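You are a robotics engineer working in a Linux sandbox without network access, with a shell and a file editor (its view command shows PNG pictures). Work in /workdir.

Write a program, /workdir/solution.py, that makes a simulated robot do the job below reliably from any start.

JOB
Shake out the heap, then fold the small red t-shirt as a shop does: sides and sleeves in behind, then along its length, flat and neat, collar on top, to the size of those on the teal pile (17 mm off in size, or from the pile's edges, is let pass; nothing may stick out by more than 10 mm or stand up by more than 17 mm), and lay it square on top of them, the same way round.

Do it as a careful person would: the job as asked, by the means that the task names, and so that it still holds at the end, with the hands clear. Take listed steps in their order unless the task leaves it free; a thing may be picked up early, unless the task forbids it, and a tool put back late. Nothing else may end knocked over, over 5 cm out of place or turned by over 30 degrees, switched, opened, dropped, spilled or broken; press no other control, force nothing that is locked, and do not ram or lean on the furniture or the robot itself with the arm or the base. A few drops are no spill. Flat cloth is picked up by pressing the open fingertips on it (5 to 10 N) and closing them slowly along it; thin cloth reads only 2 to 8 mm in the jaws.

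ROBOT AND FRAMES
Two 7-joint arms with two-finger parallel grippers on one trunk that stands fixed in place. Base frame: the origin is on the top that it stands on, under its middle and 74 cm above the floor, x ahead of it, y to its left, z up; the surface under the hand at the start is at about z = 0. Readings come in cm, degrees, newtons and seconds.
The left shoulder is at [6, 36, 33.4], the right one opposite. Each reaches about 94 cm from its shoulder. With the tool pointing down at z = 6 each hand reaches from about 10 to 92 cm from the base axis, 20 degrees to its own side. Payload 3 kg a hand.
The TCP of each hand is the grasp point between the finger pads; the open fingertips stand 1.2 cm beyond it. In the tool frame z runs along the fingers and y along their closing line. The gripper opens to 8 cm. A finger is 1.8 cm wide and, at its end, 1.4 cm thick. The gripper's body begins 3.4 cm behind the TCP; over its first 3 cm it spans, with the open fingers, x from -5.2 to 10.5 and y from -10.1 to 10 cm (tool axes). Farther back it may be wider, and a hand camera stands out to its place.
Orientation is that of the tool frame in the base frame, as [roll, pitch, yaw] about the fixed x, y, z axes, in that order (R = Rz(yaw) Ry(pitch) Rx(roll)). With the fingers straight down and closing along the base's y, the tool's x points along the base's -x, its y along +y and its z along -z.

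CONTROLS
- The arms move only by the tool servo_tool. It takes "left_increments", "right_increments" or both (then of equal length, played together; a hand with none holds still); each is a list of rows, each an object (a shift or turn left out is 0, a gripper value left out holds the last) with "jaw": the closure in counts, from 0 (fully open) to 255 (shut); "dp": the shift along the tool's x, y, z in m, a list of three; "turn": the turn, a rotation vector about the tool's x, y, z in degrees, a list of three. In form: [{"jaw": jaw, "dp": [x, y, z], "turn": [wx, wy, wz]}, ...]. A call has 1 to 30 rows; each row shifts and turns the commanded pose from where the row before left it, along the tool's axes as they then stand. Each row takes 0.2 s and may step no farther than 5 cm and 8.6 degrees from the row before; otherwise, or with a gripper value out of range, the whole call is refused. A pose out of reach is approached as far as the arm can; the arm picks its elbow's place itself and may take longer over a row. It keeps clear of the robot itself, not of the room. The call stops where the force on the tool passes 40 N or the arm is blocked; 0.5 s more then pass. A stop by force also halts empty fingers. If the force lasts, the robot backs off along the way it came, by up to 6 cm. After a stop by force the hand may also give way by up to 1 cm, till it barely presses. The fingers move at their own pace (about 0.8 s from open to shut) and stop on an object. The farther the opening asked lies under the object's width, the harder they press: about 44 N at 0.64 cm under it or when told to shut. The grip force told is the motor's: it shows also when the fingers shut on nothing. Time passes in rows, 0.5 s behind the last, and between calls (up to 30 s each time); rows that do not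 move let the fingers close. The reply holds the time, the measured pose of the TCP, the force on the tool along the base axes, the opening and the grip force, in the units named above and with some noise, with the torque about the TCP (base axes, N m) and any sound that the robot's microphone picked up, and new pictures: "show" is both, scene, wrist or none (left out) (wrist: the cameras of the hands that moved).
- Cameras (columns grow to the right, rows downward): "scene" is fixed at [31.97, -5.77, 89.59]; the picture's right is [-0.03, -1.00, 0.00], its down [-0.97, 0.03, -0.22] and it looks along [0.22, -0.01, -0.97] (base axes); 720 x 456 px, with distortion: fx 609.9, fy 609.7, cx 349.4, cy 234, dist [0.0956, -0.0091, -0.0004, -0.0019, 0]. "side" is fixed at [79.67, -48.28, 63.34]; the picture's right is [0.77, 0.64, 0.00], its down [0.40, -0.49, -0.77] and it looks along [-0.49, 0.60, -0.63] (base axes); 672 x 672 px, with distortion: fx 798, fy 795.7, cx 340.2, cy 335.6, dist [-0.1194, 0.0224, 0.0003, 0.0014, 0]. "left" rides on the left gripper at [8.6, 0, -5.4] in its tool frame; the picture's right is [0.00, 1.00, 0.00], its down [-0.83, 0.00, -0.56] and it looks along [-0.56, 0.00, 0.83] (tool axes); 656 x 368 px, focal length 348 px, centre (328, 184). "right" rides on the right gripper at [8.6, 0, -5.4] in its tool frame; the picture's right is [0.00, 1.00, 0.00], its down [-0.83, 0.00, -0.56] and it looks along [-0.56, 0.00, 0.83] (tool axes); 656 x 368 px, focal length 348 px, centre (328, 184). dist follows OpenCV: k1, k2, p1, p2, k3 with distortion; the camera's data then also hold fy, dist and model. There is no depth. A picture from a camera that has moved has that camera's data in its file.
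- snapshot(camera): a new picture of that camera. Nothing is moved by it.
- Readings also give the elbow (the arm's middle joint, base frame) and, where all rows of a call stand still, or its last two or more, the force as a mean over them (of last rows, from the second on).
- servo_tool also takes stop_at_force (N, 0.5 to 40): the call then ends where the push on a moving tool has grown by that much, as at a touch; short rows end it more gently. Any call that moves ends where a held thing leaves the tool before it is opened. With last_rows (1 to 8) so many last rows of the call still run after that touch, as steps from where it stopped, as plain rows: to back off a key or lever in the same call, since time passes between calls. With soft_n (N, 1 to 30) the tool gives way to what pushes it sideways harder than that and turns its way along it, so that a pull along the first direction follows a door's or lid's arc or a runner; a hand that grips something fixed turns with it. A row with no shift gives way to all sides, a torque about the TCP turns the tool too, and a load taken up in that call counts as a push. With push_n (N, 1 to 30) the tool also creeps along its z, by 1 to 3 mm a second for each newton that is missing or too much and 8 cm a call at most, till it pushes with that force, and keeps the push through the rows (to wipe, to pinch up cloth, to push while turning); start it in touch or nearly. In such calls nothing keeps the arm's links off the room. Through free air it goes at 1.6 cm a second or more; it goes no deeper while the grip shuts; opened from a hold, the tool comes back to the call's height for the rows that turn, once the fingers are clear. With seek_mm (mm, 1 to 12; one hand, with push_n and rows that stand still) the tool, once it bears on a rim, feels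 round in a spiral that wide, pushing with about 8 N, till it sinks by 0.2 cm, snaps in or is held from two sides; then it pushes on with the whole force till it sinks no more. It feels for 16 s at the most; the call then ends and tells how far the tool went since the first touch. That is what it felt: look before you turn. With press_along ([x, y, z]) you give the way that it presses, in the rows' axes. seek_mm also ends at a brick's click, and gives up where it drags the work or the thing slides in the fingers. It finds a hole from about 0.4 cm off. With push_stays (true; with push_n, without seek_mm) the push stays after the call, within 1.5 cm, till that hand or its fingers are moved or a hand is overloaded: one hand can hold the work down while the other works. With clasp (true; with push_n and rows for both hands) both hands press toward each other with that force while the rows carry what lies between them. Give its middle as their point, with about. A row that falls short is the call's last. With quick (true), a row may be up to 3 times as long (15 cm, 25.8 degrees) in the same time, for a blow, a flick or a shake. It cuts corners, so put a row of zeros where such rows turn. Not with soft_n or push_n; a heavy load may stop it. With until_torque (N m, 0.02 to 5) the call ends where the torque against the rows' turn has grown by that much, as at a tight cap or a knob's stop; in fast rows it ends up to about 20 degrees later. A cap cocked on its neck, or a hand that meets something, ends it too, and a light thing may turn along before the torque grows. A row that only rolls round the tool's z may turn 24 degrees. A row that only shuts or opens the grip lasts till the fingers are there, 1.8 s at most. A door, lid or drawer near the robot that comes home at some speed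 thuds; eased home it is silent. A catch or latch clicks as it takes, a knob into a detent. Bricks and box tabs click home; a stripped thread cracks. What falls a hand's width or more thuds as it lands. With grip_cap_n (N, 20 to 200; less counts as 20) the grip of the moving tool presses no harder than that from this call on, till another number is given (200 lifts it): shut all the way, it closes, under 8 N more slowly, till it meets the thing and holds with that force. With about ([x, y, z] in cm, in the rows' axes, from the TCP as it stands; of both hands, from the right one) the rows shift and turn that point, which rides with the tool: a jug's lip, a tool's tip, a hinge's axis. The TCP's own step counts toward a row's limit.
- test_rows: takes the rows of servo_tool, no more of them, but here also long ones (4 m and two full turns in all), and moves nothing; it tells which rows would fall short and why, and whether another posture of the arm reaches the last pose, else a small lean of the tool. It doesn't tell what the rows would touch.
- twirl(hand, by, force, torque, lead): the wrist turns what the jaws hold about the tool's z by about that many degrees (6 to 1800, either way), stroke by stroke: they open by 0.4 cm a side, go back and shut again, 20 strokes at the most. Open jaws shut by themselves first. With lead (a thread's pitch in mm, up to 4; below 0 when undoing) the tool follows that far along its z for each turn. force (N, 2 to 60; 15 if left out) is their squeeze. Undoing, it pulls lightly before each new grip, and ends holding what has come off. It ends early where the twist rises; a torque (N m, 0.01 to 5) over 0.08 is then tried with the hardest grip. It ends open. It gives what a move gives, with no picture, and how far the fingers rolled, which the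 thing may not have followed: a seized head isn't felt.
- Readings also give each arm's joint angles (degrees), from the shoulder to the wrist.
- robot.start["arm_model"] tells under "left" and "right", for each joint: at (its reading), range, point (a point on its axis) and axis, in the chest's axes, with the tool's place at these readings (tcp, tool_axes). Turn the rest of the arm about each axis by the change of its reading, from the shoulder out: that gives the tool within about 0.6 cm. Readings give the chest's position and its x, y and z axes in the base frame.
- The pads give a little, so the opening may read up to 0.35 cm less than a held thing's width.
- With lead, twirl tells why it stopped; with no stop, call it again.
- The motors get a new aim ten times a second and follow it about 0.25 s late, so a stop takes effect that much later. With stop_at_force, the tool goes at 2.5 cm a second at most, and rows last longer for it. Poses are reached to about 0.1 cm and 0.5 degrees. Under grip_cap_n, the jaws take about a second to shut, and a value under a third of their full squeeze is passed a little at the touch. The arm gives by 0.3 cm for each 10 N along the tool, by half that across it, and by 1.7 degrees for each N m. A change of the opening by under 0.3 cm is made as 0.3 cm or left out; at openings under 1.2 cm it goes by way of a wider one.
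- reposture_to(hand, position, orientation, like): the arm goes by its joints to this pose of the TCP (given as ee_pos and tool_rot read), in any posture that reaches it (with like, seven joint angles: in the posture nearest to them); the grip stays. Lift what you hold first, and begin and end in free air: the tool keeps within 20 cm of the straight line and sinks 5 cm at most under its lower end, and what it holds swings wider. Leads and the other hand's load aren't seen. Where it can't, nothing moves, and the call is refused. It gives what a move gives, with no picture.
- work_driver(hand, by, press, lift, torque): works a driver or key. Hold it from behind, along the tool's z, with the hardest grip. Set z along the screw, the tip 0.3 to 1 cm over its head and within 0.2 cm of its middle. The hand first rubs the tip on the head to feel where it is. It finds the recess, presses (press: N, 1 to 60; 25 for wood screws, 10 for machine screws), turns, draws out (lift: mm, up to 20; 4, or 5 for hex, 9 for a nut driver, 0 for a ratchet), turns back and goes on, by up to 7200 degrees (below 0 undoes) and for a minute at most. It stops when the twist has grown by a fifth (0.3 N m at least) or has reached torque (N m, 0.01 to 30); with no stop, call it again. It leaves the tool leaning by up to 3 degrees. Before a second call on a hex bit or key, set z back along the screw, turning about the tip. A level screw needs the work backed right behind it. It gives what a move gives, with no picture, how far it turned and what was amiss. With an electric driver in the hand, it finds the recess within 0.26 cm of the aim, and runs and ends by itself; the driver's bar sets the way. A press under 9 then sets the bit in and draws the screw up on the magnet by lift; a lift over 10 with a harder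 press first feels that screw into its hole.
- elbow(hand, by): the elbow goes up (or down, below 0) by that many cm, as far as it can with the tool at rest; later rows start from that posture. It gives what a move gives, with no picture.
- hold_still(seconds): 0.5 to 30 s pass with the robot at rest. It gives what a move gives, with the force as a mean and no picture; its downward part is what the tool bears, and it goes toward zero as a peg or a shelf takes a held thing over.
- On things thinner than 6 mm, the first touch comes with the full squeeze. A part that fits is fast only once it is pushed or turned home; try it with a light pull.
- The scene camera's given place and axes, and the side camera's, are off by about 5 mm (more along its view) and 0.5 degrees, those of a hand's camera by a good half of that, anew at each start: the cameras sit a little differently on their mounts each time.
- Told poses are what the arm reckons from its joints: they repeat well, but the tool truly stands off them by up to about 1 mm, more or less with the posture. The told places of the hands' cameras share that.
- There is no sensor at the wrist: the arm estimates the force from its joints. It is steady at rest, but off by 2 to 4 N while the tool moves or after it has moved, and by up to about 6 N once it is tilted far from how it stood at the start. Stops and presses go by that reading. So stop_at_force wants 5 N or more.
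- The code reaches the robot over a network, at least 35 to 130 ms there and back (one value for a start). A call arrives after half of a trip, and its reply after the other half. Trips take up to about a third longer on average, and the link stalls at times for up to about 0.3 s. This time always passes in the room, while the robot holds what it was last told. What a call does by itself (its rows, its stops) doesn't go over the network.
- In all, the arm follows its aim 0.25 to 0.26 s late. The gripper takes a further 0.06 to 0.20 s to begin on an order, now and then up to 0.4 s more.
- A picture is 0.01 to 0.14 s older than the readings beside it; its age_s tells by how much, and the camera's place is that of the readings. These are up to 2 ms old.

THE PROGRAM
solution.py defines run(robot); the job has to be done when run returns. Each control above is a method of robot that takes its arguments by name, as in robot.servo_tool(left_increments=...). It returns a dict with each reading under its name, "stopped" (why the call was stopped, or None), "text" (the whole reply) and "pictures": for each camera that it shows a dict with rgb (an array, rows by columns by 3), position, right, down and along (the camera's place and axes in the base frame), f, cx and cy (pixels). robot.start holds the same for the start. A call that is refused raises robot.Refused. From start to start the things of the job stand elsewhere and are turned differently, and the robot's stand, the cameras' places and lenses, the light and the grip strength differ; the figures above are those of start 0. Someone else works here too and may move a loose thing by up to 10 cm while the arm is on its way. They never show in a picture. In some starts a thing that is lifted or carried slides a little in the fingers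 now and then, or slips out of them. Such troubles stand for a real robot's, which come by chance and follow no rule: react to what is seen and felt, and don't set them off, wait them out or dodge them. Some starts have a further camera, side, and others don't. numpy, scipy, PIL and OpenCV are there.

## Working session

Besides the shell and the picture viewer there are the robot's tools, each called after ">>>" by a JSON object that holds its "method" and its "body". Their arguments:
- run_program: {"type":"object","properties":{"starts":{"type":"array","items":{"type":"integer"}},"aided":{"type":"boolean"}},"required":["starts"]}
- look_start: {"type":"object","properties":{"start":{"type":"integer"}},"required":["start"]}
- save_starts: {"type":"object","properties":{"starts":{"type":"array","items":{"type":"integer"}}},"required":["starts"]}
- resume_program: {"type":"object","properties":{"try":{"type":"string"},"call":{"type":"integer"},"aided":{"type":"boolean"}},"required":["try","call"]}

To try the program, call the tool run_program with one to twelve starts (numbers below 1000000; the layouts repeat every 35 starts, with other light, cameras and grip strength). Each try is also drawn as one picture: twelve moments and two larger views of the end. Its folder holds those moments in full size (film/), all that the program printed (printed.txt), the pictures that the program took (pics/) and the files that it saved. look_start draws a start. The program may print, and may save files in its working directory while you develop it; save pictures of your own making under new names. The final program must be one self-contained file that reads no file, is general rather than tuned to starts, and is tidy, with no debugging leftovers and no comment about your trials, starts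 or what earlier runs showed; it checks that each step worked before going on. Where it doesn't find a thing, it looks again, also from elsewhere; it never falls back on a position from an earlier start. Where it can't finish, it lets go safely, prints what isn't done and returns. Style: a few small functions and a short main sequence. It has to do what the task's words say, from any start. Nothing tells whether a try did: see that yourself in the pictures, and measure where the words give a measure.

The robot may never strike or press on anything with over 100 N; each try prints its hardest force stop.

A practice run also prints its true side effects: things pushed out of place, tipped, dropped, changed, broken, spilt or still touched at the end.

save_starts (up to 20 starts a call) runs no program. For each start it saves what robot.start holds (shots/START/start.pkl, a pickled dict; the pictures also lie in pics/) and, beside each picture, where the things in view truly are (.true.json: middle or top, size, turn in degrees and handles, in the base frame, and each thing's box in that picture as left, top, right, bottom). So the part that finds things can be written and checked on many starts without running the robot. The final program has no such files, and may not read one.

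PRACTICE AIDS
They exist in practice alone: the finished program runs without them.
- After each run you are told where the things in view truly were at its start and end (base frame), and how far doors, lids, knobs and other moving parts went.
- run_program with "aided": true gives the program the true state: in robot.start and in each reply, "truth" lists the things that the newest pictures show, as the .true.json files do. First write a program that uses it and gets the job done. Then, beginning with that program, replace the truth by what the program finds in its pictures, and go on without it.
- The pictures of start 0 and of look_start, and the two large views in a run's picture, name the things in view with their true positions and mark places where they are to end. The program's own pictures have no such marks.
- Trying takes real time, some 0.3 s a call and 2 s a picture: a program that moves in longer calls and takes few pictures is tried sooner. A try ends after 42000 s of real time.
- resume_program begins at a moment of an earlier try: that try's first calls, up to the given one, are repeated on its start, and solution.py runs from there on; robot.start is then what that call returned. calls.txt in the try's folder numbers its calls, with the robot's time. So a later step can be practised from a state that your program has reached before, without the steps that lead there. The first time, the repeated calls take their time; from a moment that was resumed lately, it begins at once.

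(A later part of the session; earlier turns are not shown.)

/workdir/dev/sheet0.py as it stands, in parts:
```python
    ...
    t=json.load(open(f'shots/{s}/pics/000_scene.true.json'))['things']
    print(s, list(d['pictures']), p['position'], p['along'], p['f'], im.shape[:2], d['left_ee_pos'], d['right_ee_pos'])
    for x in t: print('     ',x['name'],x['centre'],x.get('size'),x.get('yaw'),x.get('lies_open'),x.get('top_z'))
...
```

>>> {"method": "run_program", "body": {"starts": [0,17,28,25], "aided": true}}

```text
start 0: the program ran to its end; ended at 44 s after 24 calls; force stops 0; side effects: none; picture: runs/005_start0/film.png
truly, at the start (base frame, cm): small red t-shirt middle [55.9, -9.7, 3.1], its own corners (two of the hem, then the upper outer ends) [[59.1, -8.6, 0.8], [56.6, -7.9, 0.1], [50.1, -1.1, 0.1], [58.6, -19.7, 0.2]], the middle of its top edge [51.5, -11.4, 0.2], 21% lying open; folded teal t-shirt middle [54.7, 26.7, 3.6], turned 68.0 degrees; folded teal t-shirt middle [53.8, 26.4, 1.5], turned 65.0 degrees; t-shirt tray middle [54.1, 26.5, 0.5], turned 66.0 degrees
truly, at the end (base frame, cm): small red t-shirt middle [59.3, -11.9, 0.6], its own corners (two of the hem, then the upper outer ends) [[41.0, -20.3, 0.5], [45.4, 7.1, 1.2], [65.9, 7.7, 0.1], [65.2, -37.4, 0.7]], the middle of its top edge [54.8, -14.6, 0.6], 63% lying open
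ch as was asked; the commanded pose now lies on the row's line, as far along as the tool got
snap scene 2.1 ['stopped', 'text', 'taken', 'truth', 'pictures']
    {'name': 'small red t-shirt', 'centre': [35.4, -11.5, 47.7], 'corners': [[34.1, 10.9, 54.7], [34.9, -40.4, 54.5], [35.2, -40.3, 54.3], [34.9, 10.8, 54.5]], 'top_z': 56.7, 'own_corners': [[36.3, -22.4, 28.3], [37.0, 4.9, 32.2], [34.9, 9.6, 53.6], [35.0, -39.1, 53.7]], 'lies_open': 0.2, 'neck': [30.7, -14.4, 46.0]}
servo_tool real 31.1 clk 34.8 l [20.15, 7.15, 43.97] [179.6, -0.1, 89.8] F[0.8, -1.0, -0.1] g0.49/33.8 r [20.03, -37.18, 44.08] [179.9, -0.3, -90.0] F[-1.3, 2.4, 0.1] g0.29/41.9 None
snap side 2.8 ['stopped', 'text', 'taken', 'truth', 'pictures']
    {'name': 'small red t-shirt', 'centre': [20.5, -11.5, 35.6], 'corners': [[19.3, 9.5, 43.7], [20.0, -39.0, 43.6], [20.2, -39.0, 43.4], [20.1, 9.4, 43.4]], 'top_z': 45.6, 'own_corners': [[20.6, -21.9, 15.5], [21.3, 6.0, 20.9], [20.1, 8.2, 42.5], [20.0, -37.7, 42.8]], 'lies_open': 0.15, 'neck': [18.7, -14.5, 32.3]}
servo_tool real 59.5 clk 38.3 l [65.8, 6.95, 1.92] [179.9, 0.1, 89.8] F[0.3, -1.5, 1.2] g0.49/33.8 r [65.89, -36.9, 2.01] [179.9, 0.2, -89.8] F[-0.3, 1.8, -0.2] g0.29/42.3 None
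servo_tool real 13.9 clk 39.7 l [65.75, 7.05, 1.88] [-179.8, 0.0, 90.2] F[0.2, 0.2, -0.2] g4.89/0.0 r [65.86, -36.88, 1.97] [-180.0, 0.2, -90.2] F[-0.2, 0.8, -1.3] g4.9/0.1 None
servo_tool real 8.6 clk 41.1 l [66.05, 9.06, 14.94] [180.0, 0.1, 89.7] F[0.5, -0.1, 0.2] g4.89/0.1 r [66.04, -39.0, 14.97] [-179.9, 0.2, -89.7] F[0.1, 0.4, -0.9] g4.9/0.1 None
servo_tool real 1.9 clk 44.0 l [34.82, 44.85, 39.93] [-179.8, 0.4, -179.8] F[0.1, -0.3, -1.1] g4.89/0.0 r [35.04, -54.86, 40.12] [-179.8, -0.1, 179.7] F[-0.3, 1.5, -0.1] g4.9/0.1 None
snap scene 1.2 ['stopped', 'text', 'taken', 'truth', 'pictures']
    {'name': 'small red t-shirt', 'centre': [59.3, -11.9, 0.6], 'corners': [[40.0, -21.3, 1.1], [66.3, -38.3, 1.4], [70.5, 7.2, 0.9], [45.4, 7.1, 1.2]], 'top_z': 2.3, 'own_corners': [[41.0, -20.3, 0.5], [45.4, 7.1, 1.2], [65.9, 7.7, 0.1], [65.2, -37.4, 0.7]], 'lies_open': 0.63, 'neck': [54.8, -14.6, 0.6]}
snap side 1.2 ['stopped', 'text', 'taken', 'truth', 'pictures']
    {'name': 'small red t-shirt', 'centre': [59.3, -11.9, 0.6], 'corners': [[40.0, -21.3, 1.1], [66.3, -38.3, 1.4], [70.5, 7.2, 0.9], [45.4, 7.1, 1.2]], 'top_z': 2.3, 'own_corners': [[41.0, -20.3, 0.5], [45.4, 7.1, 1.2], [65.9, 7.7, 0.1], [65.2, -37.4, 0.7]], 'lies_open': 0.63, 'neck': [54.8, -14.6, 0.6]}

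start 17: the program ran to its end; ended at 49 s after 24 calls; force stops 0; side effects: none; picture: runs/005_start17/film.png
truly, at the start (base frame, cm): small red t-shirt middle [55.4, -19.3, 3.1], its own corners (two of the hem, then the upper outer ends) [[58.8, -19.2, 0.8], [56.5, -17.8, 0.1], [52.3, -9.4, 0.1], [55.1, -29.7, 0.2]], the middle of its top edge [50.7, -19.7, 0.2], 21% lying open; folded teal t-shirt middle [60.3, 29.3, 3.6], turned 65.0 degrees; folded teal t-shirt middle [59.4, 29.4, 1.5], turned 63.0 degrees; t-shirt tray middle [59.7, 29.1, 0.5], turned 64.0 degrees
truly, at the end (base frame, cm): small red t-shirt middle [58.9, -10.6, 0.7], its own corners (two of the hem, then the upper outer ends) [[39.3, -22.7, 0.2], [44.6, 8.0, 1.2], [65.3, 8.3, 0.1], [65.5, -36.0, 0.7]], the middle of its top edge [54.6, -13.4, 0.6], 62% lying open
s much as was asked; the commanded pose now lies on the row's line, as far along as the tool got
snap scene 2.3 ['stopped', 'text', 'taken', 'truth', 'pictures']
    {'name': 'small red t-shirt', 'centre': [35.3, -11.5, 46.9], 'corners': [[34.1, 10.4, 54.7], [34.9, -39.7, 54.2], [35.1, -39.9, 53.8], [34.9, 10.2, 54.5]], 'top_z': 56.7, 'own_corners': [[36.0, -22.3, 27.0], [37.2, 4.7, 31.4], [34.9, 9.1, 53.6], [34.9, -38.6, 53.6]], 'lies_open': 0.16, 'neck': [31.9, -14.3, 44.7]}
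servo_tool real 21.1 clk 39.3 l [20.04, 7.1, 44.03] [179.9, 0.0, 90.1] F[-1.6, -0.3, 0.8] g0.53/21.1 r [20.03, -37.07, 44.05] [179.8, -0.1, -90.1] F[-0.8, 1.4, 0.7] g0.3/20.9 None
snap side 3.2 ['stopped', 'text', 'taken', 'truth', 'pictures']
    {'name': 'small red t-shirt', 'centre': [20.0, -11.4, 35.2], 'corners': [[19.2, 9.5, 43.8], [20.1, -38.9, 42.8], [20.1, -38.9, 42.8], [20.0, 9.3, 43.6]], 'top_z': 45.9, 'own_corners': [[18.9, -21.9, 14.8], [19.9, 5.9, 20.3], [20.0, 8.1, 42.7], [19.9, -37.6, 42.7]], 'lies_open': 0.13, 'neck': [18.9, -14.5, 32.2]}
servo_tool real 52.4 clk 42.8 l [65.77, 6.92, 1.91] [-179.6, 0.0, 90.0] F[-1.7, -1.5, 1.5] g0.53/20.8 r [65.97, -36.78, 2.09] [180.0, 0.0, -90.0] F[-2.4, 0.2, 3.4] g0.3/21.0 None
servo_tool real 11.2 clk 44.1 l [65.72, 6.94, 1.86] [-179.6, 0.0, 90.0] F[-1.7, -0.8, 0.1] g4.83/0.1 r [66.0, -36.83, 2.02] [180.0, 0.0, -90.0] F[0.2, -1.4, 0.7] g4.9/0.0 None
servo_tool real 6.4 clk 45.3 l [66.0, 9.05, 14.95] [-179.8, 0.2, 90.0] F[-1.4, 0.5, 0.5] g4.83/0.1 r [66.0, -38.95, 14.99] [180.0, 0.1, -89.9] F[-2.4, -0.1, -0.4] g4.9/0.1 None
servo_tool real 3.8 clk 48.5 l [34.79, 44.92, 39.83] [-180.0, 0.4, -179.8] F[-1.8, -0.7, 0.6] g4.83/0.2 r [35.0, -55.07, 40.09] [179.9, 0.1, 180.0] F[-1.1, 1.4, -0.4] g4.9/0.0 None
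snap scene 1.2 ['stopped', 'text', 'taken', 'truth', 'pictures']
    {'name': 'small red t-shirt', 'centre': [58.9, -10.6, 0.7], 'corners': [[44.6, 8.0, 1.2], [39.3, -22.7, 0.2], [66.9, -36.7, 1.1], [69.6, 8.0, 1.5]], 'top_z': 2.8, 'own_corners': [[39.3, -22.7, 0.2], [44.6, 8.0, 1.2], [65.3, 8.3, 0.1], [65.5, -36.0, 0.7]], 'lies_open': 0.62, 'neck': [54.6, -13.4, 0.6]}
snap side 1.2 ['stopped', 'text', 'taken', 'truth', 'pictures']
    {'name': 'small red t-shirt', 'centre': [58.9, -10.6, 0.7], 'corners': [[44.6, 8.0, 1.2], [39.3, -22.7, 0.2], [66.9, -36.7, 1.1], [69.6, 8.0, 1.5]], 'top_z': 2.8, 'own_corners': [[39.3, -22.7, 0.2], [44.6, 8.0, 1.2], [65.3, 8.3, 0.1], [65.5, -36.0, 0.7]], 'lies_open': 0.62, 'neck': [54.6, -13.4, 0.6]}

start 28: the program ran to its end; ended at 41 s after 30 calls; force stops 0; side effects: none; picture: runs/005_start28/film.png
truly, at the start (base frame, cm): small red t-shirt middle [59.1, -11.7, 3.1], its own corners (two of the hem, then the upper outer ends) [[61.4, -9.2, 0.8], [58.8, -9.8, 0.1], [49.9, -6.7, 0.1], [66.1, -19.3, 0.2]], the middle of its top edge [56.0, -15.2, 0.2], 21% lying open; folded teal t-shirt middle [49.7, 34.3, 3.6], turned 93.0 degrees; folded teal t-shirt middle [48.6, 34.5, 1.5], turned 90.0 degrees; t-shirt tray middle [49.2, 33.8, 0.5], turned 91.0 degrees
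truly, at the end (base frame, cm): small red t-shirt middle [42.5, -42.1, 1.5], its own corners (two of the hem, then the upper outer ends) [[34.1, -38.4, 1.8], [35.5, -51.1, 0.1], [29.4, -36.1, 0.1], [64.7, -44.6, 0.8]], the middle of its top edge [44.0, -41.6, 3.5], 36% lying open; folded teal t-shirt middle [49.7, 34.3, 3.6], turned 93.0 degrees; folded teal t-shirt middle [48.6, 34.5, 1.5], turned 90.0 degrees; t-shirt tray middle [49.2, 33.8, 0.5], turned 91.0 degrees
4.99, -44.98, 54.95] [-179.9, -0.2, -90.0] F[0.1, -0.9, 1.3] g0.3/23.0 None
snap scene 1.1 ['stopped', 'text', 'taken', 'truth', 'pictures']
    {'name': 'small red t-shirt', 'centre': [35.6, -43.3, 27.5], 'corners': [[26.2, -45.8, 17.9], [32.2, -52.5, 10.5], [46.1, -43.4, 13.2], [42.0, -34.3, 12.3]], 'top_z': 55.0, 'own_corners': [[35.9, -42.6, 19.9], [35.6, -49.5, 5.9], [34.9, -37.5, 8.7], [34.9, -45.4, 53.6]], 'lies_open': 0.15, 'neck': [28.0, -44.7, 31.7]}
servo_tool real 15.7 clk 31.2 l [20.02, 13.02, 44.04] [-179.9, -0.1, 90.0] F[0.5, 1.6, 0.2] g0.0/18.6 r [19.99, -42.94, 44.02] [179.8, 0.3, -89.9] F[0.2, 0.3, 0.1] g0.3/22.6 None
snap side 3.4 ['stopped', 'text', 'taken', 'truth', 'pictures']
    {'name': 'small red t-shirt', 'centre': [21.0, -41.2, 16.8], 'corners': [[11.6, -44.1, 6.4], [25.1, -51.2, 1.2], [31.6, -42.0, 2.5], [25.6, -32.4, 0.8]], 'top_z': 44.1, 'own_corners': [[21.9, -40.2, 9.1], [25.0, -51.0, 0.2], [23.9, -36.6, 0.1], [19.9, -43.3, 42.6]], 'lies_open': 0.17, 'neck': [13.2, -42.3, 20.7]}
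servo_tool real 40.6 clk 34.7 l [66.14, 12.75, 2.14] [-179.9, 0.1, 89.9] F[0.2, 1.5, 1.0] g0.0/18.1 r [65.95, -43.25, 2.13] [179.8, 0.2, -90.0] F[-0.8, 0.1, 0.5] g0.3/23.1 None
servo_tool real 13.1 clk 36.1 l [66.1, 12.75, 2.08] [179.9, 0.1, 89.9] F[0.1, 1.5, 0.4] g4.82/0.0 r [65.97, -43.21, 2.05] [179.8, 0.2, -90.0] F[-0.9, 0.2, 0.5] g4.88/0.0 None
servo_tool real 11.5 clk 37.3 l [65.92, 14.97, 15.03] [179.9, 0.2, 89.9] F[1.1, 2.4, -0.7] g4.82/0.1 r [65.88, -44.92, 15.08] [-179.9, -0.2, -90.4] F[-0.1, -0.8, 0.0] g4.88/0.1 None
servo_tool real 4.4 clk 41.0 l [35.08, 44.95, 39.95] [180.0, -0.3, 179.9] F[0.6, 1.6, -0.1] g4.82/0.0 r [35.17, -55.1, 39.92] [179.9, 0.2, -179.9] F[-0.3, 0.0, 0.2] g4.88/0.2 None
snap scene 1.4 ['stopped', 'text', 'taken', 'truth', 'pictures']
    {'name': 'small red t-shirt', 'centre': [42.5, -42.1, 1.5], 'corners': [[27.0, -35.3, 1.6], [29.0, -54.8, 2.9], [66.1, -45.6, 0.8], [64.4, -39.9, 1.6]], 'top_z': 5.6, 'own_corners': [[34.1, -38.4, 1.8], [35.5, -51.1, 0.1], [29.4, -36.1, 0.1], [64.7, -44.6, 0.8]], 'lies_open': 0.36, 'neck': [44.0, -41.6, 3.5]}
snap side 1.2 ['stopped', 'text', 'taken', 'truth', 'pictures']
    {'name': 'small red t-shirt', 'centre': [42.5, -42.1, 1.5], 'corners': [[27.0, -35.3, 1.6], [29.0, -54.8, 2.9], [66.1, -45.6, 0.8], [64.4, -39.9, 1.6]], 'top_z': 5.6, 'own_corners': [[34.1, -38.4, 1.8], [35.5, -51.1, 0.1], [29.4, -36.1, 0.1], [64.7, -44.6, 0.8]], 'lies_open': 0.36, 'neck': [44.0, -41.6, 3.5]}

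start 25: the program ran to its end; ended at 42 s after 24 calls; force stops 0; side effects: none; picture: runs/005_start25/film.png
truly, at the start (base frame, cm): small red t-shirt middle [50.2, -15.0, 3.1], its own corners (two of the hem, then the upper outer ends) [[53.5, -14.7, 0.8], [51.2, -13.4, 0.1], [46.5, -5.3, 0.1], [50.5, -25.4, 0.2]], the middle of its top edge [45.5, -15.7, 0.2], 22% lying open; folded teal t-shirt middle [55.8, 34.7, 3.6], turned 86.0 degrees; folded teal t-shirt middle [54.5, 34.0, 1.5], turned 83.0 degrees; t-shirt tray middle [55.2, 34.3, 0.5], turned 84.0 degrees
truly, at the end (base frame, cm): small red t-shirt middle [60.0, -9.6, -1.8], its own corners (two of the hem, then the upper outer ends) [[43.1, -23.2, 0.2], [47.6, 7.1, 0.2], [65.7, 9.0, 0.1], [58.4, -27.7, -15.0]], the middle of its top edge [56.8, -14.5, 0.8], 50% lying open; folded teal t-shirt middle [55.8, 34.7, 3.6], turned 86.0 degrees; folded teal t-shirt middle [54.5, 34.0, 1.5], turned 83.0 degrees
ked; the commanded pose now lies on the row's line, as far along as the tool got
snap scene 1.5 ['stopped', 'text', 'taken', 'truth', 'pictures']
    {'name': 'small red t-shirt', 'centre': [35.3, -11.1, 47.7], 'corners': [[34.4, 10.0, 55.1], [34.9, -39.9, 54.8], [35.1, -39.7, 54.5], [35.3, 10.7, 54.9]], 'top_z': 56.9, 'own_corners': [[36.4, -21.3, 28.7], [37.6, 5.5, 33.1], [35.0, 9.1, 53.8], [34.9, -38.6, 53.7]], 'lies_open': 0.18, 'neck': [30.8, -14.3, 45.2]}
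servo_tool real 23.0 clk 32.2 l [20.01, 7.2, 44.09] [179.9, -0.2, 90.1] F[0.5, -4.8, -0.8] g0.56/30.9 r [20.08, -37.1, 44.07] [180.0, 0.2, -90.0] F[-1.0, -0.2, 1.4] g0.31/26.8 None
snap side 2.1 ['stopped', 'text', 'taken', 'truth', 'pictures']
    {'name': 'small red t-shirt', 'centre': [20.1, -11.0, 36.1], 'corners': [[19.4, 9.0, 44.3], [20.0, -38.8, 43.8], [20.2, -38.7, 43.6], [20.4, 9.7, 44.0]], 'top_z': 46.0, 'own_corners': [[19.5, -20.9, 16.6], [21.4, 6.3, 22.3], [20.1, 8.1, 42.9], [20.0, -37.6, 42.7]], 'lies_open': 0.14, 'neck': [18.3, -14.3, 32.2]}
servo_tool real 52.0 clk 35.6 l [65.85, 6.62, 2.07] [-179.8, 0.1, 90.0] F[1.8, -3.0, -0.7] g0.56/31.7 r [65.81, -37.22, 1.9] [179.9, -0.2, -89.9] F[-0.6, 0.0, 2.5] g0.31/27.1 None
servo_tool real 15.5 clk 36.8 l [65.84, 6.63, 1.86] [-179.8, 0.1, 89.5] F[2.7, -0.7, -1.7] g4.88/0.1 r [65.81, -37.24, 1.82] [179.9, -0.1, -89.9] F[-1.4, 0.2, 1.5] g4.91/0.1 None
servo_tool real 8.7 clk 38.0 l [65.94, 9.0, 15.03] [179.9, 0.2, 90.0] F[0.3, 0.4, -2.2] g4.88/0.0 r [65.92, -38.95, 15.0] [179.9, -0.1, -89.9] F[-1.3, -1.2, 1.7] g4.91/0.1 None
servo_tool real 15.0 clk 41.7 l [34.91, 44.79, 40.1] [179.9, -0.3, -179.6] F[1.9, -1.4, -0.6] g4.88/0.1 r [35.03, -54.87, 40.03] [-179.8, 0.0, 179.8] F[-0.3, -1.6, 1.0] g4.91/0.1 None
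snap scene 1.2 ['stopped', 'text', 'taken', 'truth', 'pictures']
    {'name': 'small red t-shirt', 'centre': [60.0, -9.6, -1.8], 'corners': [[46.8, 6.9, 1.0], [43.1, -23.2, 0.2], [60.1, -27.3, -11.6], [70.4, 8.5, -1.5]], 'top_z': 2.6, 'own_corners': [[43.1, -23.2, 0.2], [47.6, 7.1, 0.2], [65.7, 9.0, 0.1], [58.4, -27.7, -15.0]], 'lies_open': 0.5, 'neck': [56.8, -14.5, 0.8]}
snap side 1.1 ['stopped', 'text', 'taken', 'truth', 'pictures']
    {'name': 'small red t-shirt', 'centre': [60.0, -9.6, -1.8], 'corners': [[46.8, 6.9, 1.0], [43.1, -23.2, 0.2], [60.1, -27.3, -11.6], [70.4, 8.5, -1.5]], 'top_z': 2.6, 'own_corners': [[43.1, -23.2, 0.2], [47.6, 7.1, 0.2], [65.7, 9.0, 0.1], [58.4, -27.7, -15.0]], 'lies_open': 0.5, 'neck': [56.8, -14.5, 0.8]}
```

```bash
cd /workdir; ls runs/005_start0/pics | grep png | tr '\n' ' '; grep -v "name'" runs/005_start0/printed.txt | grep servo | sed -n 2,14p | cut -c1-260
```

```text
000_left.png 000_right.png 000_scene.png 000_side.png 015_left.png 015_right.png 015_scene.png 016_side.png 018_scene.png 020_scene.png 021_left.png 021_right.png 021_scene.png 022_side.png 023_left.png 023_right.png 023_scene.png 028_scene.png 029_side.png servo_tool real 1.2 clk 5.6 l [45.0, 29.98, 29.92] [180.0, -0.1, 114.7] F[0.5, 0.8, 0.1] g7.99/0.0 r [58.41, -19.22, 11.88] [179.9, -0.4, -65.8] F[0.1, 0.4, 0.3] g5.0/0.0 None
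servo_tool real 2.1 clk 6.6 l [44.99, 29.94, 29.91] [-180.0, -0.1, 114.6] F[0.6, 1.0, 0.2] g7.99/0.0 r [58.34, -19.04, 3.08] [-179.8, 0.1, -65.3] F[-1.1, -0.1, 0.0] g5.0/0.0 None
servo_tool real 8.2 clk 8.2 l [45.0, 29.93, 29.92] [-180.0, -0.1, 114.6] F[0.7, 0.9, 0.2] g7.99/0.1 r [58.38, -19.01, 1.44] [-179.7, 0.1, -65.4] F[-1.0, 0.1, 1.2] g5.0/0.0 stopped in row 5 (right hand): the force on the tool changed by as much as was asked; th
servo_tool real 24.4 clk 11.1 l [45.0, 29.93, 29.92] [-180.0, -0.1, 114.6] F[0.6, 0.9, 0.2] g7.99/0.1 r [58.36, -19.05, 1.47] [179.8, 0.2, -65.5] F[-1.4, 0.4, 1.8] g0.29/41.9 None
servo_tool real 31.3 clk 14.2 l [50.45, -1.71, 12.08] [-180.0, -0.1, 114.6] F[0.6, -0.1, 1.0] g5.0/0.1 r [58.36, -19.05, 1.47] [179.8, 0.2, -65.5] F[-1.6, 0.2, 1.5] g0.29/42.2 None
servo_tool real 14.5 clk 15.5 l [50.38, -1.7, 2.9] [-180.0, -0.1, 114.6] F[1.2, 2.1, 1.4] g5.0/0.1 r [58.36, -19.05, 1.47] [179.8, 0.2, -65.5] F[-1.7, 0.6, 1.7] g0.29/42.4 None
servo_tool real 12.6 clk 17.2 l [50.49, -1.78, 1.54] [-179.8, 0.0, 114.6] F[1.4, 0.5, 3.7] g5.0/0.0 r [58.35, -19.06, 1.49] [179.8, 0.2, -65.5] F[-1.6, 0.7, 0.4] g0.29/42.2 stopped in row 5 (left hand): the force on the tool changed by as much as was asked; th
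servo_tool real 87.4 clk 24.6 l [50.47, -1.76, 1.55] [-179.9, 0.2, 114.4] F[-0.4, 0.3, 3.7] g0.5/35.2 r [58.38, -19.05, 1.5] [179.8, 0.2, -65.5] F[-1.8, 0.6, 0.2] g0.29/41.8 None
servo_tool real 28.8 clk 26.3 l [49.89, -1.09, 24.92] [-179.8, 0.0, 114.4] F[1.7, 0.0, 0.0] g0.5/34.5 r [58.57, -19.77, 24.97] [179.6, 0.3, -65.4] F[-1.0, 1.3, -0.5] g0.29/42.2 None
servo_tool real 61.9 clk 29.6 l [35.04, 4.94, 54.95] [179.7, 0.0, 90.4] F[-0.1, 0.9, -0.4] g0.5/34.5 r [34.87, -34.95, 54.89] [-179.7, -0.1, -89.9] F[-1.7, 1.4, -1.2] g0.29/41.9 None
servo_tool real 22.4 clk 31.2 l [34.96, 6.9, 54.9] [-179.8, 0.0, 89.6] F[1.0, -2.6, 0.3] g0.5/34.4 r [35.0, -36.94, 55.04] [179.8, 0.0, -90.2] F[-0.1, 4.3, 0.1] g0.29/41.5 None
servo_tool real 34.5 clk 33.0 l [34.96, 8.52, 55.03] [-179.9, 0.1, 90.1] F[0.4, -4.9, 0.7] g0.49/33.8 r [34.99, -38.56, 54.97] [-179.7, 0.3, -90.0] F[-1.6, 7.2, -2.5] g0.29/41.4 stopped in row 1 (right hand): the force on the tool changed by as much as was ask
servo_tool real 31.1 clk 34.8 l [20.15, 7.15, 43.97] [179.6, -0.1, 89.8] F[0.8, -1.0, -0.1] g0.49/33.8 r [20.03, -37.18, 44.08] [179.9, -0.3, -90.0] F[-1.3, 2.4, 0.1] g0.29/41.9 None
```

View /workdir/runs/005_start0/film.png

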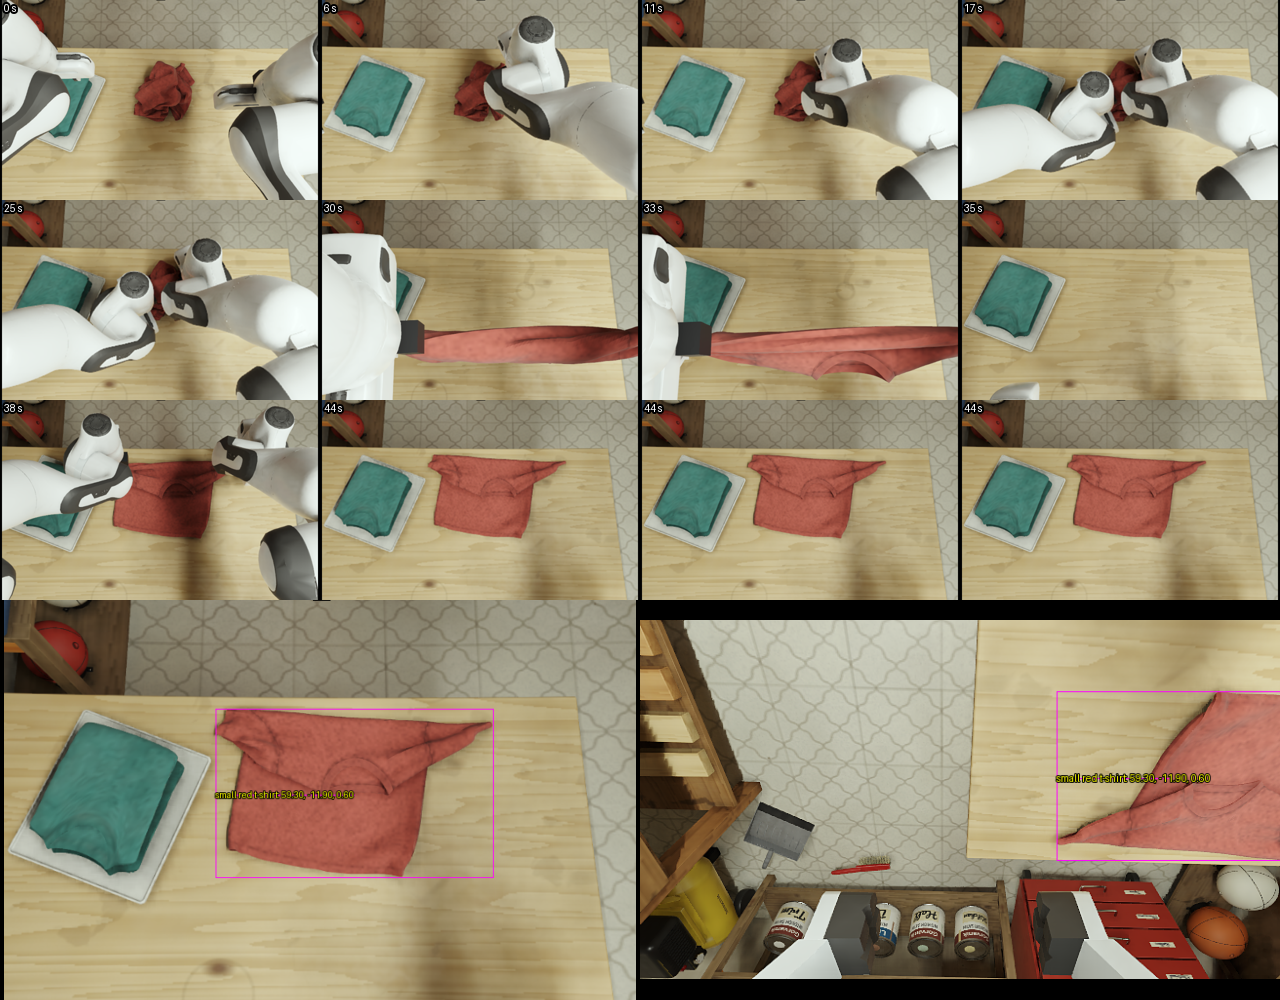

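```bash
cd /workdir; python3 -c "
import cv2,numpy as np,pickle
p='runs/005_start0/pics/'
a=cv2.resize(cv2.imread(p+'028_scene.png')[100:330,220:580],None,fx=2.6,fy=2.6,interpolation=cv2.INTER_CUBIC)
b=cv2.resize(cv2.imread(p+'029_side.png'),(598,598))
r1=np.hstack([a,b])
r2=np.hstack([cv2.imread(p+'015_left.png'),cv2.imread(p+'015_right.png')])
r3=np.hstack([cv2.imread(p+'023_left.png'),cv2.imread(p+'023_right.png')])
W=r1.shape[1]
pad=lambda x:np.pad(x,((0,0),(0,W-x.shape[1]),(0,0)))
cv2.imwrite('viz/a.jpg',np.vstack([r1,pad(r2),pad(r3)]))
"
```

```text
(no output)
```

View /workdir/viz/a.jpg

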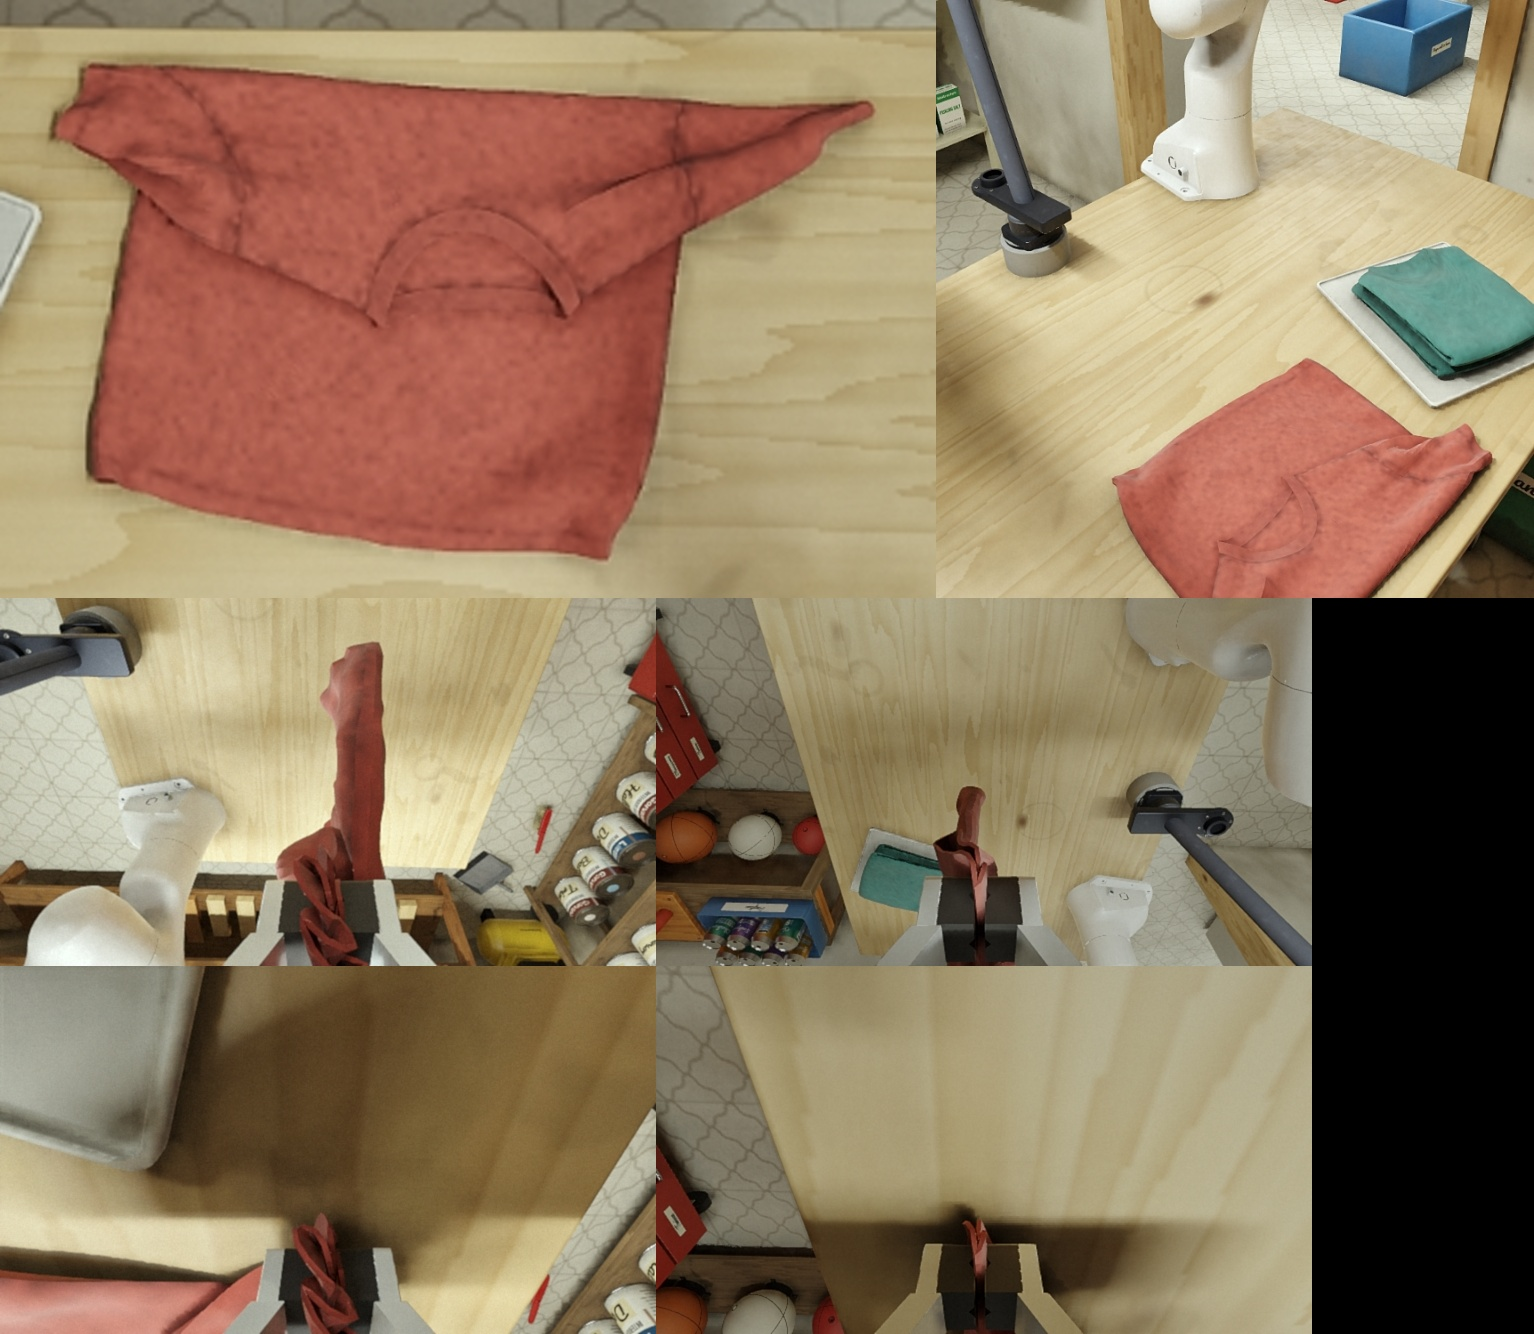

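```bash
cd /workdir; cat > dev/base1.py <<'E'
import numpy as np, cv2, time, pickle, json
from scipy.spatial.transform import Rotation
HANDS=('left','right')
SIDE={'left':1,'right':-1}
def unit(v):
    v=np.asarray(v,float); return v/max(np.linalg.norm(v),1e-9)
def heading(v): return np.degrees(np.arctan2(v[1],v[0]))
def along(a): return np.array([np.cos(np.radians(a)),np.sin(np.radians(a))])
def wrap(a,mid=0,period=360): return (a-mid+period/2)%period-period/2+mid
def turn_of(pose): return Rotation.from_euler('ZY',[pose[3],180-pose[4]],degrees=True)
def pose(xy,z,yaw,lean=0): return np.array([xy[0],xy[1],z,yaw,lean],float)
def counts(gap): return int(round(255*(1-gap/8)))
LOG=open('log.txt','w')
def log(*a): print(*a,file=LOG,flush=True)
class Rig:
    def __init__(s,robot): s.robot=robot; s.now=robot.start; s.n=0; s.looks=0
    def pos(s,h): return np.array(s.now[h+'_ee_pos'])
    def rot(s,h): return Rotation.from_euler('xyz',s.now[h+'_tool_rot'],degrees=True)
    def gap(s,h): return s.now[h+'_finger_gap']
    def force(s,h): return np.array(s.now[h+'_force'])
    def pose(s,h):
        m=s.rot(h).as_matrix(); yaw=wrap(heading(m[:,1])-90,-80*SIDE[h])
        return pose(s.pos(h),s.pos(h)[2],yaw,np.degrees(np.arctan2(m[:2,2]@along(yaw),-m[2,2])))
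    def call(s,**kw):
        t=time.time(); r=s.now=s.robot.servo_tool(**kw); s.n+=1
        log(f"#{s.n} real {time.time()-t:.0f} clk {r['clock']}",*[f"{h[0]} {np.round(s.pose(h),2).tolist()} F{r[h+'_force']} g{r[h+'_finger_gap']}" for h in HANDS],str(r['stopped'])[:80],[k for k in kw if 'incr' not in k])
    def play(s,paths,jaws=None,**kw):
        rows={}
        for h,path in paths.items():
            p,R=s.pos(h),s.rot(h); rows[h]=[]
            for i,q in enumerate(path):
                Q=turn_of(q)
                row=dict(dp=(R.inv().apply(q[:3]-p)/100).tolist(),turn=(R.inv()*Q).as_rotvec(degrees=True).tolist())
                if jaws and i in jaws: row['jaw']=counts(jaws[i])
                rows[h].append(row); p,R=q[:3],Q
        for i in range(0,len(path),30):
            s.call(**{h+'_increments':r[i:i+30] for h,r in rows.items()},**kw)
            if s.now['stopped']: break
    def go(s,*legs,speed=4.8,gap=None,**kw):
        hands=list(legs[0]); last={h:s.pose(h) for h in hands}; paths={h:[] for h in hands}
        for leg in legs:
            n=max(max(np.linalg.norm((leg[h]-last[h])[:3])/speed,np.linalg.norm((leg[h]-last[h])[3:])/(23 if kw.get('quick') else 7.8),1) for h in hands)
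            for h in hands:
                paths[h]+=list(np.linspace(last[h],leg[h],int(np.ceil(n))+1)[1:]); last[h]=leg[h]
        s.play(paths,None if gap is None else {0:gap},**kw)
    def shifted(s,hands,dz=0,dxy=(0,0)): return {h:s.pose(h)+[dxy[0],dxy[1],dz,0,0] for h in hands}
    def snap(s,c):
        r=s.robot.snapshot(camera=c); s.n+=1
        if 'truth' in r: s.truth=r['truth']
        return r['pictures'][c]
def red(t): return [x for x in t if 'red' in x['name']][0]
def park(g):
    g.go({h:pose((38,SIDE[h]*48),42,-60*SIDE[h]) for h in HANDS},gap=8)
def look(g,tag):
    park(g)
    pics=[g.snap('scene')]; t=red(g.truth)
    pickle.dump(dict(pics=pics,truth=t,tag=tag,n=g.n),open(f'look{g.looks:02d}.pkl','wb')); g.looks+=1
    log('LOOK',tag,t); print(tag,g.n,t['lies_open'])
    return t
def pinch(g,spots,opening=3.5,force=7):
    """spots: hand -> (xy, yaw)"""
    hs=list(spots)
    g.go({h:pose(p,25,y) for h,(p,y) in spots.items()},{h:pose(p,2.6,y) for h,(p,y) in spots.items()},gap=opening)
    rows=[{}]*5+[dict(jaw=counts(x),dp=[0,0,0.00002]) for x in np.linspace(opening,0,4)[1:]]+[{}]*3
    g.call(**{h+'_increments':[dict(r) or dict(dp=[0,0,0]) for r in rows] for h in hs},push_n=force)
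def pair(mid,d,half,z):
    """two hands across the laying direction d"""
    u=np.array([-d[1],d[0]]); u=u if u[1]>0 else -u
    return {h:pose(mid+SIDE[h]*half*u,z,wrap(heading(-SIDE[h]*u),-90*SIDE[h])) for h in HANDS}
def grab2(g,a,b,inset=0.8,opening=3.5):
    if a[1]<b[1]: a,b=b,a
    u=unit(a-b)
    pinch(g,{'left':(a-inset*u,wrap(heading(-u),-90)),'right':(b+inset*u,wrap(heading(u),90))},opening)
def stretch(g,mid,d,z,h0,h1):
    g.go(pair(mid,d,h0,z))
    g.go(pair(mid,d,h1,z),speed=0.5,stop_at_force=5)
    return np.linalg.norm(g.pos('left')-g.pos('right'))/2
def shake(g,hands,v,n=2):
    base=g.shifted(hands); v=np.array([*v,0,0],float)
    g.play({h:[base[h]+k*v for k in [1,-1]*n+[0,0]] for h in hands},quick=True)
def release(g,hands,dxy=(0,0)):
    g.play({h:[g.pose(h)+[0,0,0.01*k,0,0] for k in (1,2,3)]+[g.pose(h)+[dxy[0]*k/2,dxy[1]*k/2,z,0,0] for k,z in ((1,0.5),(2,2),(2,6),(2,10),(2,14))] for h in hands},{0:3})
def layout(robot):
    return int(np.argmin([np.linalg.norm(np.array(p)-robot.start['left_ee_pos']) for p in STARTS]))
E
python3 - <<'E'
import pickle
L=[pickle.load(open(f'/workdir/shots/{s}/start.pkl','rb'))['left_ee_pos'] for s in range(35)]
open('/workdir/dev/starts.py','w').write('STARTS='+repr(L)+'\n')
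E
cat dev/base1.py dev/starts.py > solution.py; cat >> solution.py <<'E'
def run(robot):
    g=Rig(robot); k=[0,17,28,2,7,22,9,21,23,25,11,26].index(layout(robot))
    t=red(robot.start['truth']); C=lambda i:np.array(t['own_corners'][i][:2])
    X=np.array([1.,0]); y0=-14
    def lay(half,L,x1,drag,x0=16):
        g.go(pair(np.array([max(x0,x1-L-drag),y0]),X,half,L+1),pair(np.array([x1,y0]),X,half,1.9))
        release(g,HANDS)
    if k<6:
        grab2(g,C(2),C(3))
        g.go(g.shifted(HANDS,22))
        half=stretch(g,np.array([30,y0]),X,42,19,26)-1
        lay(half,31,58,8)
        t=look(g,'sleeves')
        grab2(g,C(0),C(1),inset=1.2)
        g.go(g.shifted(HANDS,20))
        half=stretch(g,np.array([24,y0]),X,55,12,18)-0.7
        shake(g,HANDS,[(0,0,4),(4,0,0),(0,0,0)][k%3])
        g.snap('side')
        if k<3: lay(half,48,64,3,18)
        else:
            P=lambda x,z:pair(np.array([x,y0]),X,half,z)
            g.go(P(55,52)); g.go(P(42,50),P(30,48),P(30,47),P(36,34),P(44,21),P(52,10),P(58,5),P(64,2),quick=True,speed=14.5)
            release(g,HANDS)
        t=look(g,'hem')
        n=np.array(t['neck'][:2]); v=unit(n-(C(0)+C(1))/2); u=np.array([-v[1],v[0]])
        w=[13.5,13.5,10][k%3]; dv=[-3.5,-3.5,-1.5][k%3]
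        grab2(g,n+w*u+dv*v,n-w*u+dv*v,inset=0)
        g.go(g.shifted(HANDS,20))
        half=stretch(g,np.array([24,y0]),X,48,w-2,w+3)-0.7
        shake(g,HANDS,[(0,0,4),(4,0,0),(0,0,0)][k%3])
        lay(half,41,64,7,18)
        t=look(g,'shoulders')
    else:
        c=np.array(t['centre'][:2]); h='right'
        def line(L):
            g.go(g.shifted([h],20),{h:pose((42,0),L+3,90)})
            shake(g,[h],(0,0,5))
            g.snap('side'); log('HANG',red(g.truth))
            g.go({h:pose((42,8),L-2,90)},{h:pose((42,-42),2,90)})
            release(g,[h])
            return look(g,'line')
        if k<8:
            pinch(g,{h:(C(2+k%2),90)}); t=line(53)
        elif k<10:
            g.go({h:pose(c,20,90)},{h:pose(c+[3,0],8,90)},gap=3.5); g.call(right_increments=[dict(jaw=255)]); t=line(45)
        for it in range(3 if k>=10 else 2):
            P=np.array(t['corners'])[:,:2]
            if k>=10 and it==0: a,b=c+8*along(20+90*k%180),c-8*along(20+90*k%180)
            else:
                D=np.linalg.norm(P[:,None]-P,axis=2); i,j=np.unravel_index(D.argmax(),D.shape); a,b=P[i],P[j]
            grab2(g,a,b,inset=1.2)
            h0=np.linalg.norm(a-b)/2-2
            g.go(g.shifted(HANDS,20))
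            half=stretch(g,np.array([30,y0]),X,45,h0,30)-1
            shake(g,HANDS,(0,0,4))
            g.snap('side'); log('HANG',half,red(g.truth))
            lay(half,34,58,6)
            t=look(g,'pair')
E
```

```text
(no output)
```

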